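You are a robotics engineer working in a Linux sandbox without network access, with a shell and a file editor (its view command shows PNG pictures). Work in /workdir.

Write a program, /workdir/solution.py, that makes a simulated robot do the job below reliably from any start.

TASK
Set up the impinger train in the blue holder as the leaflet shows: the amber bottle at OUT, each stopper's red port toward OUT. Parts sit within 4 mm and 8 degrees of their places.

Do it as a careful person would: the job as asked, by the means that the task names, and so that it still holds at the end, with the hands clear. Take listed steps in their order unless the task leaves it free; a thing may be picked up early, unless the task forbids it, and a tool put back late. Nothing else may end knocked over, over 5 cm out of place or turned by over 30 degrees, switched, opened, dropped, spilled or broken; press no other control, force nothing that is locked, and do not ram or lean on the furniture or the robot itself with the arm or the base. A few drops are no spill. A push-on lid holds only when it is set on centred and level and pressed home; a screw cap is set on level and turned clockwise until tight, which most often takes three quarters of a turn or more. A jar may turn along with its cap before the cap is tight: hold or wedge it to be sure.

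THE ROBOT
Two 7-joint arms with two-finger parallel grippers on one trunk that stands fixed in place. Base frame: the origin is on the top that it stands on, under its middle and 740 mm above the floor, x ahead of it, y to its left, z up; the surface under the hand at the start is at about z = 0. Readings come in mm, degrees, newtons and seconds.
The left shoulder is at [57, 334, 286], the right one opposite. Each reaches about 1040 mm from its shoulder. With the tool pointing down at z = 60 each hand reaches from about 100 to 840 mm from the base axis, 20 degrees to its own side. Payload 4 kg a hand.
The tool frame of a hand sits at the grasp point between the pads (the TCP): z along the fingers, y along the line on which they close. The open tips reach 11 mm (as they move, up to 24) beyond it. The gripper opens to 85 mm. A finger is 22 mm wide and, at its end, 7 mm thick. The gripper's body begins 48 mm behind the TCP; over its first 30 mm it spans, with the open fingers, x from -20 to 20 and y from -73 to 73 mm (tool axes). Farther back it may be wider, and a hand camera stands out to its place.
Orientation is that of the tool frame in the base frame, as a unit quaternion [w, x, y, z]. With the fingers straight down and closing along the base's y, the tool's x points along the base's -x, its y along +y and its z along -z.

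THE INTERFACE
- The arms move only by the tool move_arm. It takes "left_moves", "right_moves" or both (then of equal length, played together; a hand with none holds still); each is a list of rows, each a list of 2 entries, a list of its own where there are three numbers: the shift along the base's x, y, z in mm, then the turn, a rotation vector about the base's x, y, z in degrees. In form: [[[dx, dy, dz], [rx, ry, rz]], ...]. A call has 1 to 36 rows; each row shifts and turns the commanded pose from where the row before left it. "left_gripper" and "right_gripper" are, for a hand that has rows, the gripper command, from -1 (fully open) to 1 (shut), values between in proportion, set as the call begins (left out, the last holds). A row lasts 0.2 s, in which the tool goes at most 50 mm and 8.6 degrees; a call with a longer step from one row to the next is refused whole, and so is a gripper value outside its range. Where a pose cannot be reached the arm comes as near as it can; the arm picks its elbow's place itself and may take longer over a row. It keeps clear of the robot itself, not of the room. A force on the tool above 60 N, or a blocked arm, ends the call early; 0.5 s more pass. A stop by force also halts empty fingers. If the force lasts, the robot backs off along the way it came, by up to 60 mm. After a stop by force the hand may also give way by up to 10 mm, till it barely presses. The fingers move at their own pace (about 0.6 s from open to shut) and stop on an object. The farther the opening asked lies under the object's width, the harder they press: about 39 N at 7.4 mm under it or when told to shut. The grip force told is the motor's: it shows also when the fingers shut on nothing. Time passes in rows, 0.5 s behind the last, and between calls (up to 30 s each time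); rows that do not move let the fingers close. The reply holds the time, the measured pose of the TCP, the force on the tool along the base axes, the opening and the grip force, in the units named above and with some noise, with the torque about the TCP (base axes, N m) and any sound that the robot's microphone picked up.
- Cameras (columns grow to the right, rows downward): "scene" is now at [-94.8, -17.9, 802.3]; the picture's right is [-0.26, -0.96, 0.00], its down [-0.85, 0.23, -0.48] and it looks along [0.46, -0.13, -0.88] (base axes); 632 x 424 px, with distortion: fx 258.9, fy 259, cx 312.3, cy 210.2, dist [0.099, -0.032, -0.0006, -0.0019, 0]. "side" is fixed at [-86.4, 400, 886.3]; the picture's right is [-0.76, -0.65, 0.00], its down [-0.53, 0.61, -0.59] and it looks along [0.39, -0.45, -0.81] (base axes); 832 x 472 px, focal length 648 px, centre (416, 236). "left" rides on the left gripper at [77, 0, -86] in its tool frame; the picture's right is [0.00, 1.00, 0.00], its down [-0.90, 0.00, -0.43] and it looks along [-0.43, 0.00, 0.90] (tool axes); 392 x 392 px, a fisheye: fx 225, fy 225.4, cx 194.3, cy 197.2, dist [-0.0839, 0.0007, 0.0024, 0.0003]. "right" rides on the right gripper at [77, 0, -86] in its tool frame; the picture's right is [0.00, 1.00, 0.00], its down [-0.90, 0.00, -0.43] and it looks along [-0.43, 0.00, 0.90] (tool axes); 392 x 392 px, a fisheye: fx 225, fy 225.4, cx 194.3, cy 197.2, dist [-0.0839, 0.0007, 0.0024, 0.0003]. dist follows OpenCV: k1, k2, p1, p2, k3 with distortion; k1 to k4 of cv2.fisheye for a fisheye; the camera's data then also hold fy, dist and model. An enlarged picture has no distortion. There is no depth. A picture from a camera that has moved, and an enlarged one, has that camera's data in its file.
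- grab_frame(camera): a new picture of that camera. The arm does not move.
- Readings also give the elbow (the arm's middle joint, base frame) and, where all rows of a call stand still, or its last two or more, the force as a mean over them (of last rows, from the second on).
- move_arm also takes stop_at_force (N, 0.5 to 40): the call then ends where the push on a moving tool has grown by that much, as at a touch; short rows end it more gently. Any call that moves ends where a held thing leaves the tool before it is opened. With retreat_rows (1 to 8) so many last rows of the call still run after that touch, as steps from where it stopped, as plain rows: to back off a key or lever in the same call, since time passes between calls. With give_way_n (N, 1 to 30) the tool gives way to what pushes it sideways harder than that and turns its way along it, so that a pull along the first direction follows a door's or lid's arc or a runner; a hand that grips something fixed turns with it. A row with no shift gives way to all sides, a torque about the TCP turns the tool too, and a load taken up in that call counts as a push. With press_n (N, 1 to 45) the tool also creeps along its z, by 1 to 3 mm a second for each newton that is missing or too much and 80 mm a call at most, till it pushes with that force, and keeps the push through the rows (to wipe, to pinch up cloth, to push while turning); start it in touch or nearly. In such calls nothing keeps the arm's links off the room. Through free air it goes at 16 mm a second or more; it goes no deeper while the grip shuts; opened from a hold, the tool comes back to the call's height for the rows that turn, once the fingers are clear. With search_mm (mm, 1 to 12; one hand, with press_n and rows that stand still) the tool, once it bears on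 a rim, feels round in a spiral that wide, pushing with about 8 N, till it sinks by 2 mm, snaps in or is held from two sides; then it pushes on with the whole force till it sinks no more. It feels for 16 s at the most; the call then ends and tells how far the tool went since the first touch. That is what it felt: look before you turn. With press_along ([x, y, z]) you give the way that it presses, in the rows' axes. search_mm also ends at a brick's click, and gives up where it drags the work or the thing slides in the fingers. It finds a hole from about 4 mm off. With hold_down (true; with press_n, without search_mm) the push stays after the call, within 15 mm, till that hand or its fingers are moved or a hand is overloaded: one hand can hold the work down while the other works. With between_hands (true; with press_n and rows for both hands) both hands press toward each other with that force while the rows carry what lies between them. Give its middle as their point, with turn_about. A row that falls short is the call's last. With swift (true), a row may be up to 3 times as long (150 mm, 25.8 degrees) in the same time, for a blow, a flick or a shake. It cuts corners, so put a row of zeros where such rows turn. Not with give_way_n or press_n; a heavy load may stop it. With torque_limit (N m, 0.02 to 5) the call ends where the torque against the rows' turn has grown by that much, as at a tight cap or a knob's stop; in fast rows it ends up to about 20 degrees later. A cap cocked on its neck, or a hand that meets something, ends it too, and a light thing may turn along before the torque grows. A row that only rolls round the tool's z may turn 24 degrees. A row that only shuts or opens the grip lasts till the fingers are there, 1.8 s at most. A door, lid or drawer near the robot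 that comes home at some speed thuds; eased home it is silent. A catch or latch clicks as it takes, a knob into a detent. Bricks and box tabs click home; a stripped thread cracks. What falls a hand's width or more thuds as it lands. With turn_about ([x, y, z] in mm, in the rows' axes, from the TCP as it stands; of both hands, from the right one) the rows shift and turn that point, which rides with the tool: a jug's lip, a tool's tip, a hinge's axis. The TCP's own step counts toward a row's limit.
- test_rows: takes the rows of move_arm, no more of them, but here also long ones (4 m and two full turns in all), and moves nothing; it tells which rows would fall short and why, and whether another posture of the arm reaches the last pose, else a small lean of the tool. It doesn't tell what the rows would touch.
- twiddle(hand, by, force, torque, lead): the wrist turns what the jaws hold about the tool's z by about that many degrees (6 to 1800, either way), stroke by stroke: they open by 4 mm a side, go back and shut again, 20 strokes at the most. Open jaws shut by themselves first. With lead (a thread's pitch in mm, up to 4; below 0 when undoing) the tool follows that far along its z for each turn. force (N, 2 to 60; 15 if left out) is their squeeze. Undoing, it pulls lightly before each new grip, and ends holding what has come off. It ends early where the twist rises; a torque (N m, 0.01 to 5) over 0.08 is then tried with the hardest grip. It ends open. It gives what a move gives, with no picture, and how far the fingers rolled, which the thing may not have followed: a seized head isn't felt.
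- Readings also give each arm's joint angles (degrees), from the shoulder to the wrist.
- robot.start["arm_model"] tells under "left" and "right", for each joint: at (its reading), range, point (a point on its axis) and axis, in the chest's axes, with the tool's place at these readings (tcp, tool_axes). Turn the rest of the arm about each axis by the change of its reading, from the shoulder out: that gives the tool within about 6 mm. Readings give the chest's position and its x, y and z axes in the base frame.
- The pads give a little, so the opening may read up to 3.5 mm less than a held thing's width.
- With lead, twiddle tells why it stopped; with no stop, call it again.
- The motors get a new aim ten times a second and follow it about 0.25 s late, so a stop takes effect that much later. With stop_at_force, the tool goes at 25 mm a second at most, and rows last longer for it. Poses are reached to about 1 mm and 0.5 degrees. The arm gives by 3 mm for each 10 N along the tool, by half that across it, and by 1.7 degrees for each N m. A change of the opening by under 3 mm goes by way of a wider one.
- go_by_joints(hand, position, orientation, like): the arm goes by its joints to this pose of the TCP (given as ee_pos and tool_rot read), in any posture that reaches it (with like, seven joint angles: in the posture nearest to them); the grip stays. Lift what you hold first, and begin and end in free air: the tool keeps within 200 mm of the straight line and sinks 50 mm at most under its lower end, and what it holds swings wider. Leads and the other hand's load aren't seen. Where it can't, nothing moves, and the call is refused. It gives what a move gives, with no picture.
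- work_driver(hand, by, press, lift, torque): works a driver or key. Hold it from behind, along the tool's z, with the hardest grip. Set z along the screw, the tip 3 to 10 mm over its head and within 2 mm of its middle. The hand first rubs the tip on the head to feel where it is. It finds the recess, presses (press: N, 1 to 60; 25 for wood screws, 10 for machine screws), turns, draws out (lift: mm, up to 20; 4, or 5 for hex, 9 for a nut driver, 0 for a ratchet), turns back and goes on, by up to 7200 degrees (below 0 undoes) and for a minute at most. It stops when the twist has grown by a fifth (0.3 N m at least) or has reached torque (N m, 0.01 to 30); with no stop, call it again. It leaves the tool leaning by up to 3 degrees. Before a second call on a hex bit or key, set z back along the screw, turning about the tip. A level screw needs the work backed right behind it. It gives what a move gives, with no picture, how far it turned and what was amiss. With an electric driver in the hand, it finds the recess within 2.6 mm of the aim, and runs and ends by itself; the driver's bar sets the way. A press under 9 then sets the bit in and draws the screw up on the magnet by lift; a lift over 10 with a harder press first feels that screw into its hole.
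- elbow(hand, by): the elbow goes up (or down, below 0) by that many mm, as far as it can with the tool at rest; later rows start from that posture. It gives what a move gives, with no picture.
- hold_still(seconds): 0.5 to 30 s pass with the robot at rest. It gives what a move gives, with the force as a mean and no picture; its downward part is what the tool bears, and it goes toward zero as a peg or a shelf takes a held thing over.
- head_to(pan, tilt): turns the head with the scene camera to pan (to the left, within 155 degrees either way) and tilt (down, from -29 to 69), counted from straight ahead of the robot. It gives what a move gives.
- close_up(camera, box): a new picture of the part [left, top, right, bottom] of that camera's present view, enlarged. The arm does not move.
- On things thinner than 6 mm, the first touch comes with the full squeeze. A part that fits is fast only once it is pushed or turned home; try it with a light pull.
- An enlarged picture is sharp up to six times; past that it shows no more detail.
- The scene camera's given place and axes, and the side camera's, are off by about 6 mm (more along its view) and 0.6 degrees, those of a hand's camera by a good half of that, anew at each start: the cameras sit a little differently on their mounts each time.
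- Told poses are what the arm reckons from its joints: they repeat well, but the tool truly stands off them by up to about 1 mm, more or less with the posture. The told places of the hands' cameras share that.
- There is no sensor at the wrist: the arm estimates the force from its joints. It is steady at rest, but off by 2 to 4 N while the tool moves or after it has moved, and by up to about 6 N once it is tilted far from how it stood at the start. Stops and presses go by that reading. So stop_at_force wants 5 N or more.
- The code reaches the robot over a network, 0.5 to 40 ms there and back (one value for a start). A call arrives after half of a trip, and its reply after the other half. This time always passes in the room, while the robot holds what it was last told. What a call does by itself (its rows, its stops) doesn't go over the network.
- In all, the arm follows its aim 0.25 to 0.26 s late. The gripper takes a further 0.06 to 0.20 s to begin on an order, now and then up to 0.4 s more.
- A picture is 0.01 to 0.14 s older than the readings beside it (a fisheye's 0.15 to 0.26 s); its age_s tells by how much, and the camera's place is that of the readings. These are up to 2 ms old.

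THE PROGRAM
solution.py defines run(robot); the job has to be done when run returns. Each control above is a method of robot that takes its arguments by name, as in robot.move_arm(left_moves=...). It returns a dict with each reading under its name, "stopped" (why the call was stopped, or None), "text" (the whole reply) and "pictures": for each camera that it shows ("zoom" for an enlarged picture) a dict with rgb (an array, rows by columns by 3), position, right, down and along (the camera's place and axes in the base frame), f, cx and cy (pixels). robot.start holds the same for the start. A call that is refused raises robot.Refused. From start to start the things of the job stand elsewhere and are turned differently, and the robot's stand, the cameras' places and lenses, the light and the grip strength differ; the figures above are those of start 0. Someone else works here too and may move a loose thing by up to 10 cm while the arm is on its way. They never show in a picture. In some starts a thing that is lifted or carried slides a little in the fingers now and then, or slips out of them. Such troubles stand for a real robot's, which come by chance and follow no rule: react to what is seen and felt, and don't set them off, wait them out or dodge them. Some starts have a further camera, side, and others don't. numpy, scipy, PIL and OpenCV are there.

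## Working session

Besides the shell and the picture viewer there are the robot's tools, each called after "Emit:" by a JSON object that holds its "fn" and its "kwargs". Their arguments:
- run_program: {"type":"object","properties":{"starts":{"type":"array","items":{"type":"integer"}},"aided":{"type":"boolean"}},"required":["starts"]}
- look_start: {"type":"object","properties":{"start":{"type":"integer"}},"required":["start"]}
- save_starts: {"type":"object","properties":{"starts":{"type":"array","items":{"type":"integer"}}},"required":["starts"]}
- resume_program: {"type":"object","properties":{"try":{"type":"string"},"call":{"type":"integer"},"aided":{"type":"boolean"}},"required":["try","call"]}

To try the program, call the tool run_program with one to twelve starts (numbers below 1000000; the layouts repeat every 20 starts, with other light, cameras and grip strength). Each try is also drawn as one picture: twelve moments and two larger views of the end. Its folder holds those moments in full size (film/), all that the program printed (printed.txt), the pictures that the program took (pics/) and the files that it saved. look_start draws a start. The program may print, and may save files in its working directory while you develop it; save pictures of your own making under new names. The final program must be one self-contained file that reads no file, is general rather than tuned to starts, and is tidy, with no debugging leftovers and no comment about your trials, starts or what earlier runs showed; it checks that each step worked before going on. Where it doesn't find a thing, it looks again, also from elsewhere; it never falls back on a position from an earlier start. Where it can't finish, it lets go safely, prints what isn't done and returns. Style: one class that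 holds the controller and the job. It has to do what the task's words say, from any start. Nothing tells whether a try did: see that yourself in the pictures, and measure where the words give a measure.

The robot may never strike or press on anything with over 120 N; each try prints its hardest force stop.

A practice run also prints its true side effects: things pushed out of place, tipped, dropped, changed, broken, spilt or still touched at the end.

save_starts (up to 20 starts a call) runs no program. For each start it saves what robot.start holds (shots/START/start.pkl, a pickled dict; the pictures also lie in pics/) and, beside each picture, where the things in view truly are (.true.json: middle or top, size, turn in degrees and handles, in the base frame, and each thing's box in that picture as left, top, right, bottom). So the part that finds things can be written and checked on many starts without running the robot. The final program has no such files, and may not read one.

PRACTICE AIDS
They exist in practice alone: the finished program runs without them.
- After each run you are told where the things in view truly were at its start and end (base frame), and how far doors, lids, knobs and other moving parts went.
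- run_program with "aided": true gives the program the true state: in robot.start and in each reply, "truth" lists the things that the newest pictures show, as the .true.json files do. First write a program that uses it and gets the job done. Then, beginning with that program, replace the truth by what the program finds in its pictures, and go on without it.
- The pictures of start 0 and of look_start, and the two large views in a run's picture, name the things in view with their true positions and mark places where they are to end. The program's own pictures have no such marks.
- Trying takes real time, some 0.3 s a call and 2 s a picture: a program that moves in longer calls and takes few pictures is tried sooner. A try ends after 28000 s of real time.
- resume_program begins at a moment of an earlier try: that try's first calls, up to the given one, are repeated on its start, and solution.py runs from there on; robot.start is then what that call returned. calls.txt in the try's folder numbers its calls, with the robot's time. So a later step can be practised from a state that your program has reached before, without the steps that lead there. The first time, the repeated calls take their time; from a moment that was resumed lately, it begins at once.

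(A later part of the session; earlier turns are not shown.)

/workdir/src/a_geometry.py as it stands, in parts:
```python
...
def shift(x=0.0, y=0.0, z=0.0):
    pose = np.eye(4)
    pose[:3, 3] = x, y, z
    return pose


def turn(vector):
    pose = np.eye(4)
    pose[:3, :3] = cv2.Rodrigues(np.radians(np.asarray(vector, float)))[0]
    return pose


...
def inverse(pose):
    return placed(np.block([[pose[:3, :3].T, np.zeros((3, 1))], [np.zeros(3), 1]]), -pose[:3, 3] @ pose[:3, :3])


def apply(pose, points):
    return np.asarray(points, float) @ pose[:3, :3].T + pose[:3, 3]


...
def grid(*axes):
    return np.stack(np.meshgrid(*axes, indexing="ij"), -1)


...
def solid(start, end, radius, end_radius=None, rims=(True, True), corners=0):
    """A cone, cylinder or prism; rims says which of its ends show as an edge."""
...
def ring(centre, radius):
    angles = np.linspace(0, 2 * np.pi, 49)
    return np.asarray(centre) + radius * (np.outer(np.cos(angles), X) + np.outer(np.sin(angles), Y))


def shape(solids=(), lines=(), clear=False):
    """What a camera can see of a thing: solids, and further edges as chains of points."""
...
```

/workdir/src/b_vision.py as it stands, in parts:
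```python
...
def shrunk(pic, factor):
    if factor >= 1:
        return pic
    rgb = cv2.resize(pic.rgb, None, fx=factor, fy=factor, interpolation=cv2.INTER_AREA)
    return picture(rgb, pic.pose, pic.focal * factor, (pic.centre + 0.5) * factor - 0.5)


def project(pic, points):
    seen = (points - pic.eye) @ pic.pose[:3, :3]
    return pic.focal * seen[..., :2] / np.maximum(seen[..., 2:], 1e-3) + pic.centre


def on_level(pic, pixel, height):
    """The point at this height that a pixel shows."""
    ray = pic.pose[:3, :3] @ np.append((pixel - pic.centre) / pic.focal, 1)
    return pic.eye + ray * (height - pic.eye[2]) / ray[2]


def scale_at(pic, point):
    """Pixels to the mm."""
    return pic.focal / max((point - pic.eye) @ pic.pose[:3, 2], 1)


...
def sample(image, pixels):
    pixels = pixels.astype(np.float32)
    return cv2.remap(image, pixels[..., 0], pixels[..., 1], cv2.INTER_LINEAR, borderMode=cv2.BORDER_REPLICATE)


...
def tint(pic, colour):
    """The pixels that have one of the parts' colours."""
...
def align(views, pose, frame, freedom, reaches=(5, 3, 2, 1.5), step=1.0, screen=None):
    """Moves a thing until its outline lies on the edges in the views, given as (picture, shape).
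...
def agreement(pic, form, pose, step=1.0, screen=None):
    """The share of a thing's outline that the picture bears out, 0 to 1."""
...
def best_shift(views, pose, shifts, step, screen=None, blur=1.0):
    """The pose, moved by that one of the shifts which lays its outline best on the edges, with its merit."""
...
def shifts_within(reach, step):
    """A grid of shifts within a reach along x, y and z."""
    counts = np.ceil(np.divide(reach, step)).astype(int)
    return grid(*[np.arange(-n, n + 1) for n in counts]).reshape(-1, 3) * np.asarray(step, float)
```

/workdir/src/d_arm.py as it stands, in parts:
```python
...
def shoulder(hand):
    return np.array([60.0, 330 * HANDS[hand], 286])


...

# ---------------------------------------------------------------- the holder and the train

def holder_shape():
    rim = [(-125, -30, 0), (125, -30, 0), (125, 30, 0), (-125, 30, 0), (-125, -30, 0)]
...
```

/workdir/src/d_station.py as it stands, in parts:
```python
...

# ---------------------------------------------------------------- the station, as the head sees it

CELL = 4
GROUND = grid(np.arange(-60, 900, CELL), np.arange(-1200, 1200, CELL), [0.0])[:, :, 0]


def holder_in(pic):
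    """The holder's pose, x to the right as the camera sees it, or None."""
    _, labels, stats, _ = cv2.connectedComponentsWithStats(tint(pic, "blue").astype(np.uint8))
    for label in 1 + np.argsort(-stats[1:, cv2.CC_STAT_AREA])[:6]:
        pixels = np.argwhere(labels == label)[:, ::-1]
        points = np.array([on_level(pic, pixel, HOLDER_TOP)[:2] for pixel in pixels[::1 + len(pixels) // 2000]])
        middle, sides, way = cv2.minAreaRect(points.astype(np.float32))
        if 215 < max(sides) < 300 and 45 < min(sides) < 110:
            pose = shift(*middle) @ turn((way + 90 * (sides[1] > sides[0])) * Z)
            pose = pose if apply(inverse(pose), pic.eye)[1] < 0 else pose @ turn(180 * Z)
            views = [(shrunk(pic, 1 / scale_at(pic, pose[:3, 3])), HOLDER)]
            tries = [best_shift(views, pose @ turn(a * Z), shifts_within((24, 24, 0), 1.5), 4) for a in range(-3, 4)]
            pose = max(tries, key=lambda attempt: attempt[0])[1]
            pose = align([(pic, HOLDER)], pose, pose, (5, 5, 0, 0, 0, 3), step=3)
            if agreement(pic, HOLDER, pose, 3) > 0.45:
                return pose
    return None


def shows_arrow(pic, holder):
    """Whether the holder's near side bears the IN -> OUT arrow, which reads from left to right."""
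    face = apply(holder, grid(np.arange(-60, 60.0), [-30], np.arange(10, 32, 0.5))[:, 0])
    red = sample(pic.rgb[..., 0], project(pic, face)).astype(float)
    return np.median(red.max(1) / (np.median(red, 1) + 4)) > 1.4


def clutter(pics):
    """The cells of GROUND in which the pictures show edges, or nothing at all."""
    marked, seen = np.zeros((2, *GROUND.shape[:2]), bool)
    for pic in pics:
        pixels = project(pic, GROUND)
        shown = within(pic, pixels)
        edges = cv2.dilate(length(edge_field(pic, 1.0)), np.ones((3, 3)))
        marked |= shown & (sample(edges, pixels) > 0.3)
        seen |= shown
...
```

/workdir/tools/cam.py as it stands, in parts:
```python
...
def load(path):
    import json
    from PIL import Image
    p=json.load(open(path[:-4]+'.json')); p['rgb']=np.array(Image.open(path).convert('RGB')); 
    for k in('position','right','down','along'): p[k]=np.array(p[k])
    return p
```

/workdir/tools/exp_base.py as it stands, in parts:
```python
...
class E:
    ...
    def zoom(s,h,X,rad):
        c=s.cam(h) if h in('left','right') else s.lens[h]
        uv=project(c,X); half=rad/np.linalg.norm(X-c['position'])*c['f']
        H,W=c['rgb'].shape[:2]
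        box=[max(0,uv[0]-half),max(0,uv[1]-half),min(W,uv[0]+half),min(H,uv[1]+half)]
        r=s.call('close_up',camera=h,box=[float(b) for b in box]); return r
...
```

View /workdir/tmp/a.png

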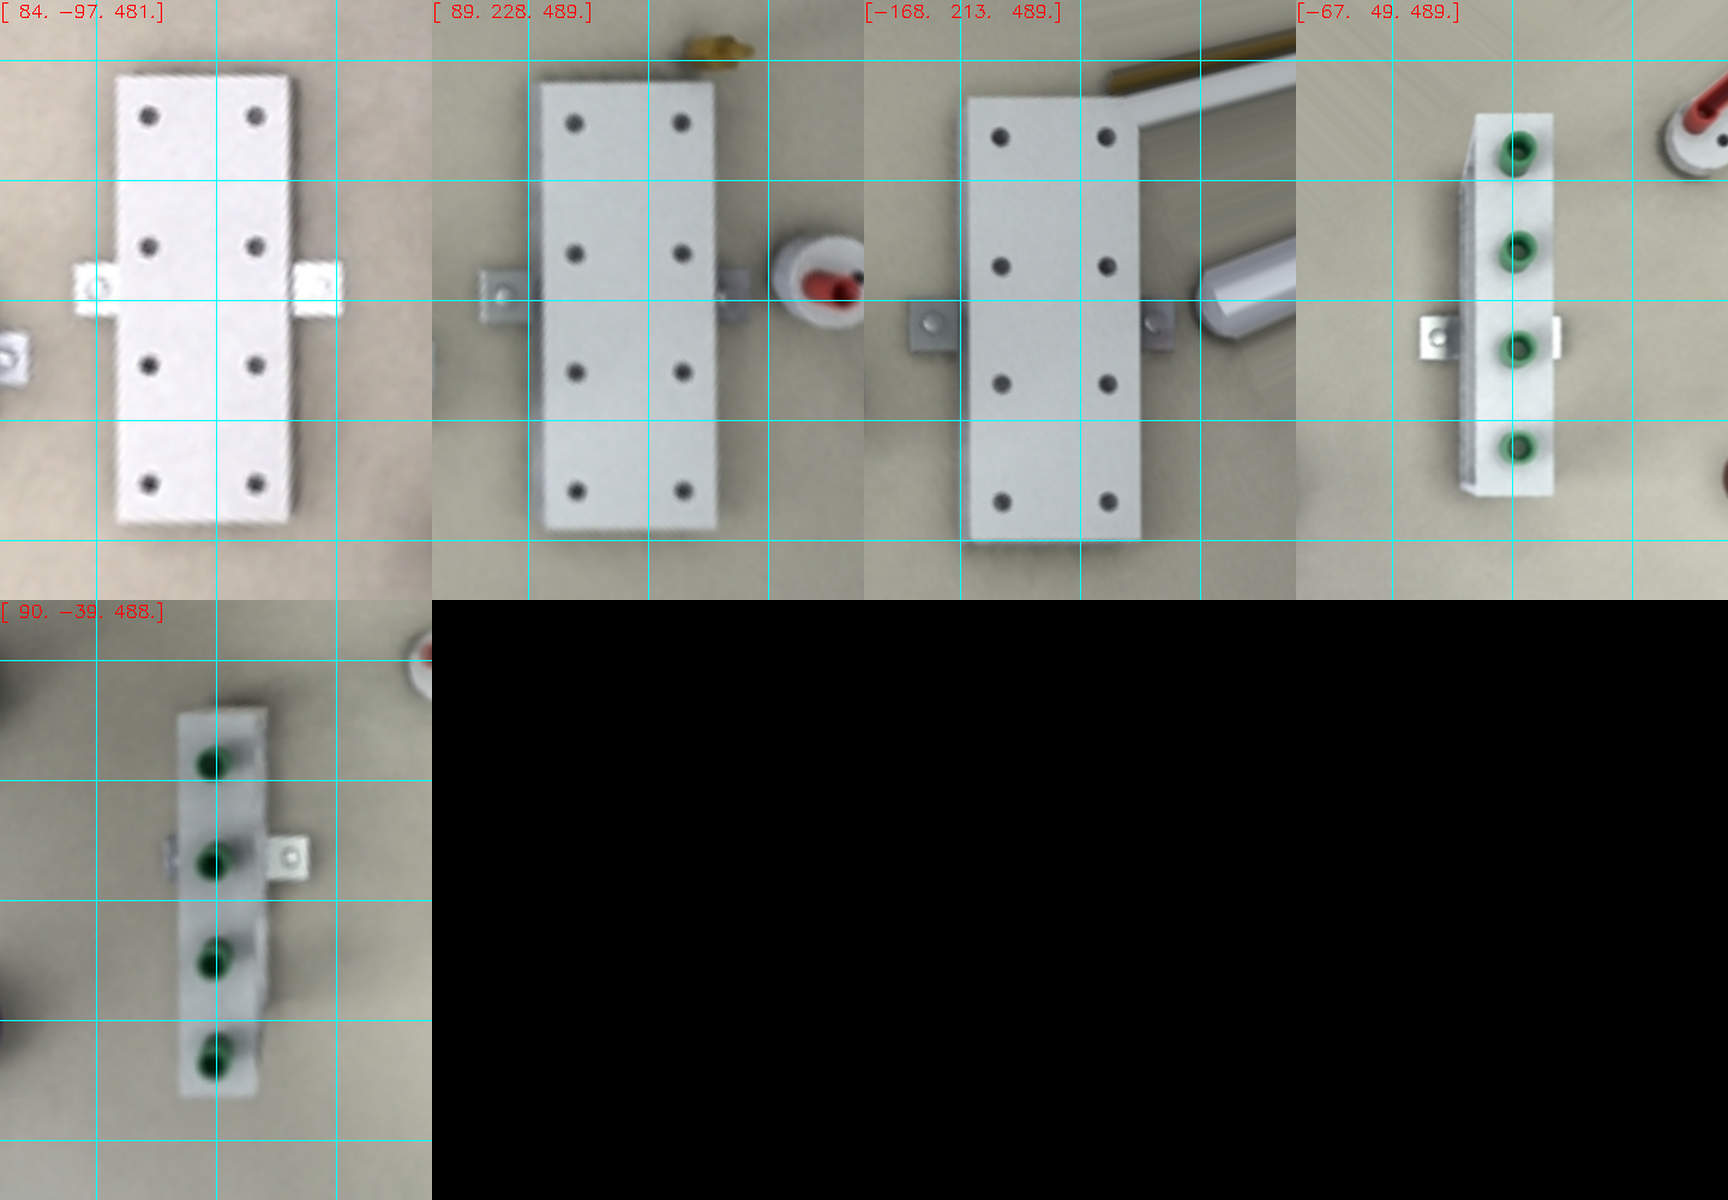

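```bash
cd /workdir; python3 - <<'EOF'
import re
# ---- d_station
open('src/d_station.py','w').write('''

# ---------------------------------------------------------------- the station

def flat(lines, pose):
    return shape(lines=[apply(pose, [(x, y, 0) for x, y in line]) for line in lines])


def rectangle(x0, x1, y0, y1):
    return [(x0, y0), (x1, y0), (x1, y1), (x0, y1), (x0, y0)]


def fixture(form, middle, half):
    """A thing that stays where it is, with the box that it fills."""
    return SimpleNamespace(form=form, middle=middle, half=np.array(half, float))


HOLES = [(i - 1.5) * PITCH for i in range(4)]
SHEET = shift(z=5) @ turn(60 * X)
HOLDER = fixture(flat([rectangle(-125, 125, -30, 30)] + [ring((x, 0, 0), 18.3)[:, :2] for x in HOLES], shift(z=HOLDER_TOP)),
                 shift(z=HOLDER_TOP / 2), (125, 30, HOLDER_TOP / 2))
LEAFLET = fixture(flat([rectangle(-210, 210, 0, 297)] + [[(-202, y), (202, y)] for y in (137, 268)]
                       + [[(x, 8), (x, 268)] for x in (-101, 0, 101)], SHEET), SHEET @ shift(0, 148, -120), (215, 155, 124))
PLATE = fixture(flat([rectangle(-37, 37, -95, 95)], shift(z=12)), shift(z=6), (38, 96, 7))
RACK = fixture(None, shift(z=53), (82, 17, 53))
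ROBOT = [s for hand in HANDS for s in (solid((*shoulder(hand)[:2], 0), (*shoulder(hand)[:2], 220), 48),
                                       solid((*shoulder(hand)[:2], 220), (*shoulder(hand)[:2], 340), 62))]
ROBOT += [solid((0, 0, 0), (0, 0, 115), 62), solid((-20, 0, 115), (-100, 0, 800), 45)]


def spot(pic, form, guess, reach, yaws, step):
    """The pose of a fixture within a reach of a guess, or None."""
    views = [(shrunk(pic, 1.5 / step / scale_at(pic, guess[:3, 3])), form)]
    tries = [best_shift(views, guess @ turn(yaw * Z), shifts_within((reach, reach, 0), step), 2.5 * step) for yaw in yaws]
    pose = max(tries, key=lambda attempt: attempt[0])[1]
    for shown in (views, [(pic, form)]):
        pose = align(shown, pose, pose, (5, 5, 0, 0, 0, 3), (3, 2, 2), 3)
    return pose if agreement(*views[0], pose, 3) > 0.42 else None


def holder_in(pic):
    """The holder's pose, x to the right as the camera sees it, or None."""
    _, labels, stats, _ = cv2.connectedComponentsWithStats(tint(pic, "blue").astype(np.uint8))
    for label in 1 + np.argsort(-stats[1:, cv2.CC_STAT_AREA])[:6]:
        pixels = np.argwhere(labels == label)[:, ::-1]
        points = np.array([on_level(pic, pixel, HOLDER_TOP)[:2] for pixel in pixels[::1 + len(pixels) // 2000]])
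        middle, sides, way = cv2.minAreaRect(points.astype(np.float32))
        if 215 < max(sides) < 300 and 45 < min(sides) < 110:
            pose = shift(*middle) @ turn((way + 90 * (sides[1] > sides[0])) * Z)
            pose = pose if apply(inverse(pose), pic.eye)[1] < 0 else pose @ turn(180 * Z)
            pose = spot(pic, HOLDER.form, pose, 24, range(-3, 4), 1.5)
            if pose is not None:
                return pose
    return None


def shows_arrow(pic, holder):
    """Whether the holder's near side bears the IN -> OUT arrow, which reads from left to right."""
    face = apply(holder, grid(np.arange(-60, 60.0), [-30], np.arange(10, 32, 0.5))[:, 0])
    red = sample(pic.rgb[..., 0], project(pic, face)).astype(float)
    return np.median(red.max(1) / (np.median(red, 1) + 4)) > 1.4


def train(holder):
    """The leaflet's steps. A slot's part goes depth mm into sockets, each a point on the part of an earlier slot."""
    def slot(what, depth, *sockets):
        return SimpleNamespace(kind=what, depth=depth, sockets=sockets, part=None, done=False, tries=0)

    base = SimpleNamespace(part=holder, done=True)
    port, head = (PORT, 0, 40), (0, 0, 116)
    bottles = [slot(AMBER if x == HOLES[-1] else CLEAR, HOLDER_TOP - FLOOR, (base, (x, 0, HOLDER_TOP))) for x in HOLES]
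    stoppers = [slot(STOPPER, 12, (bottle, (0, 0, 100))) for bottle in bottles]
    tubes = [slot(TUBE, 100, (stopper, (-PORT, 0, 24))) for stopper in stoppers]
    bends = [slot(BEND, 14, (stopper, port), (tube, head)) for stopper, tube in zip(stoppers, tubes[1:])]
    return bottles + stoppers + tubes + bends + [slot(FILTER, 14, (tubes[0], head)), slot(BARB, 14, (stoppers[-1], port))]
''')
s=open('src/d_arm.py').read()
s=s[:s.index('\n\n# ---------------------------------------------------------------- the holder and the train')]
open('src/d_arm.py','w').write(s)
s=open('src/b_vision.py').read()
s+='''

def locate(views, pose, frame, reach, freedom, screen):
    """Finds a thing near a pose in close views, within a reach along the frame's axes; gives its pose and a score."""
    coarse = [(shrunk(pic, 2.2 / scale_at(pic, frame[:3, 3])), form) for pic, form in views]
    found = best_shift(coarse, pose, shifts_within(reach, 0.6) @ frame[:3, :3].T, 1.5, screen)[1]
    frame = found @ inverse(pose) @ frame
    found = align(coarse, found, frame, freedom, (3, 2), 1.0, screen)
    found = align(views, found, frame, np.multiply(freedom, 0.6), (4, 3, 2), 0.7, screen)
    return found, np.mean([agreement(pic, form, found, 1.0, screen) for pic, form in coarse])
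'''
open('src/b_vision.py','w').write(s)
EOF
python3 -c "
from PIL import Image; import glob
print({Image.open(f).size for f in glob.glob('runs/006_start0/pics/*zoom.png')+glob.glob('runs/005_start0/pics/*zoom.png')})
import pickle
L=pickle.load(open('runs/005_start0/log.pkl','rb'))
for n,k,r,t in L:
    if n=='move_arm': print(r['text'][:1500]); print({a:b for a,b in r.items() if a not in('text','truth')}); print(r['truth'][:3]); break
"
```

```text
{(632, 421), (392, 392)}
t: 2.1
left_ee_pos: [400.6, 450.4, 400.3]
left_tool_rot: [0.0, -0.001, 1.0, -0.001]
left_ft_force: [-1.0, -1.6, 0.8]
left_moment: [0.07, -0.21, 0.12]
left_width: 85.1
left_grip_force: 0.0
left_joint angles: [-69.2, 43.2, -110.2, 81.1, 43.2, 110.2, 150.3]
left_elbow: [148.0, 600.0, 597.0]
right_ee_pos: [441.2, -130.4, 310.5]
right_tool_rot: [0.0, -0.001, 1.0, 0.0]
right_ft_force: [-0.1, 0.1, 1.4]
right_moment: [-0.06, 0.08, -0.12]
right_width: 85.1
right_grip_force: 0.1
right_joint angles: [2.3, 20.9, -36.4, 84.5, 12.5, 78.8, 140.8]
right_elbow: [206.9, -330.9, 680.0]
left joints allow a turn about the tool's z of: [30.0, -360.0]
chest position: [-0.0, 0.0, 285.7]
chest axes: [[1.0, 0.0, 0.0], [0.0, 1.0, 0.0], [0.0, 0.0, 1.0]]
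head pan, tilt: [-15.4, 61.6]
{'stopped': None, 't': 2.1, 'left_ee_pos': [400.6, 450.4, 400.3], 'left_tool_rot': [0.0, -0.001, 1.0, -0.001], 'left_ft_force': [-1.0, -1.6, 0.8], 'left_moment': [0.07, -0.21, 0.12], 'left_width': 85.1, 'left_grip_force': 0.0, 'left_joint angles': [-69.2, 43.2, -110.2, 81.1, 43.2, 110.2, 150.3], 'left_elbow': [148.0, 600.0, 597.0], 'right_ee_pos': [441.2, -130.4, 310.5], 'right_tool_rot': [0.0, -0.001, 1.0, 0.0], 'right_ft_force': [-0.1, 0.1, 1.4], 'right_moment': [-0.06, 0.08, -0.12], 'right_width': 85.1, 'right_grip_force': 0.1, 'right_joint angles': [2.3, 20.9, -36.4, 84.5, 12.5, 78.8, 140.8], 'right_elbow': [206.9, -330.9, 680.0], "left joints allow a turn about the tool's z of": [30.0, -360.0], 'chest position': [-0.0, 0.0, 285.7], 'chest axes': [[1.0, 0.0, 0.0], [0.0, 1.0, 0.0], [0.0, 0.0, 1.0]], 'head pan, tilt': [-15.4, 61.6]}
[{'name': 'clear impinger bottle', 'centre': [170.0, 21.0, 50.0], 'size': [36.0, 36.0, 100.0], 'yaw': -149.0, 'tilt': 0, 'foot_top_z': [0.0, 100.0]}, {'name': 'impinger stopper', 'centre': [450.0, 21.0, 20.0], 'size': [38.0, 38.0, 40.0], 'yaw': -122.0, 'tilt': 0, 'foot_top_z': [0.0, 40.0]}, {'name': 'dip tube', 'centre': [285.0, 260.0, 64.0], 'size': [14.0, 14.0, 116.0], 'yaw': 90.0, 'tilt': 0, 'foot_top_z': [6.0, 122.0]}]
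```

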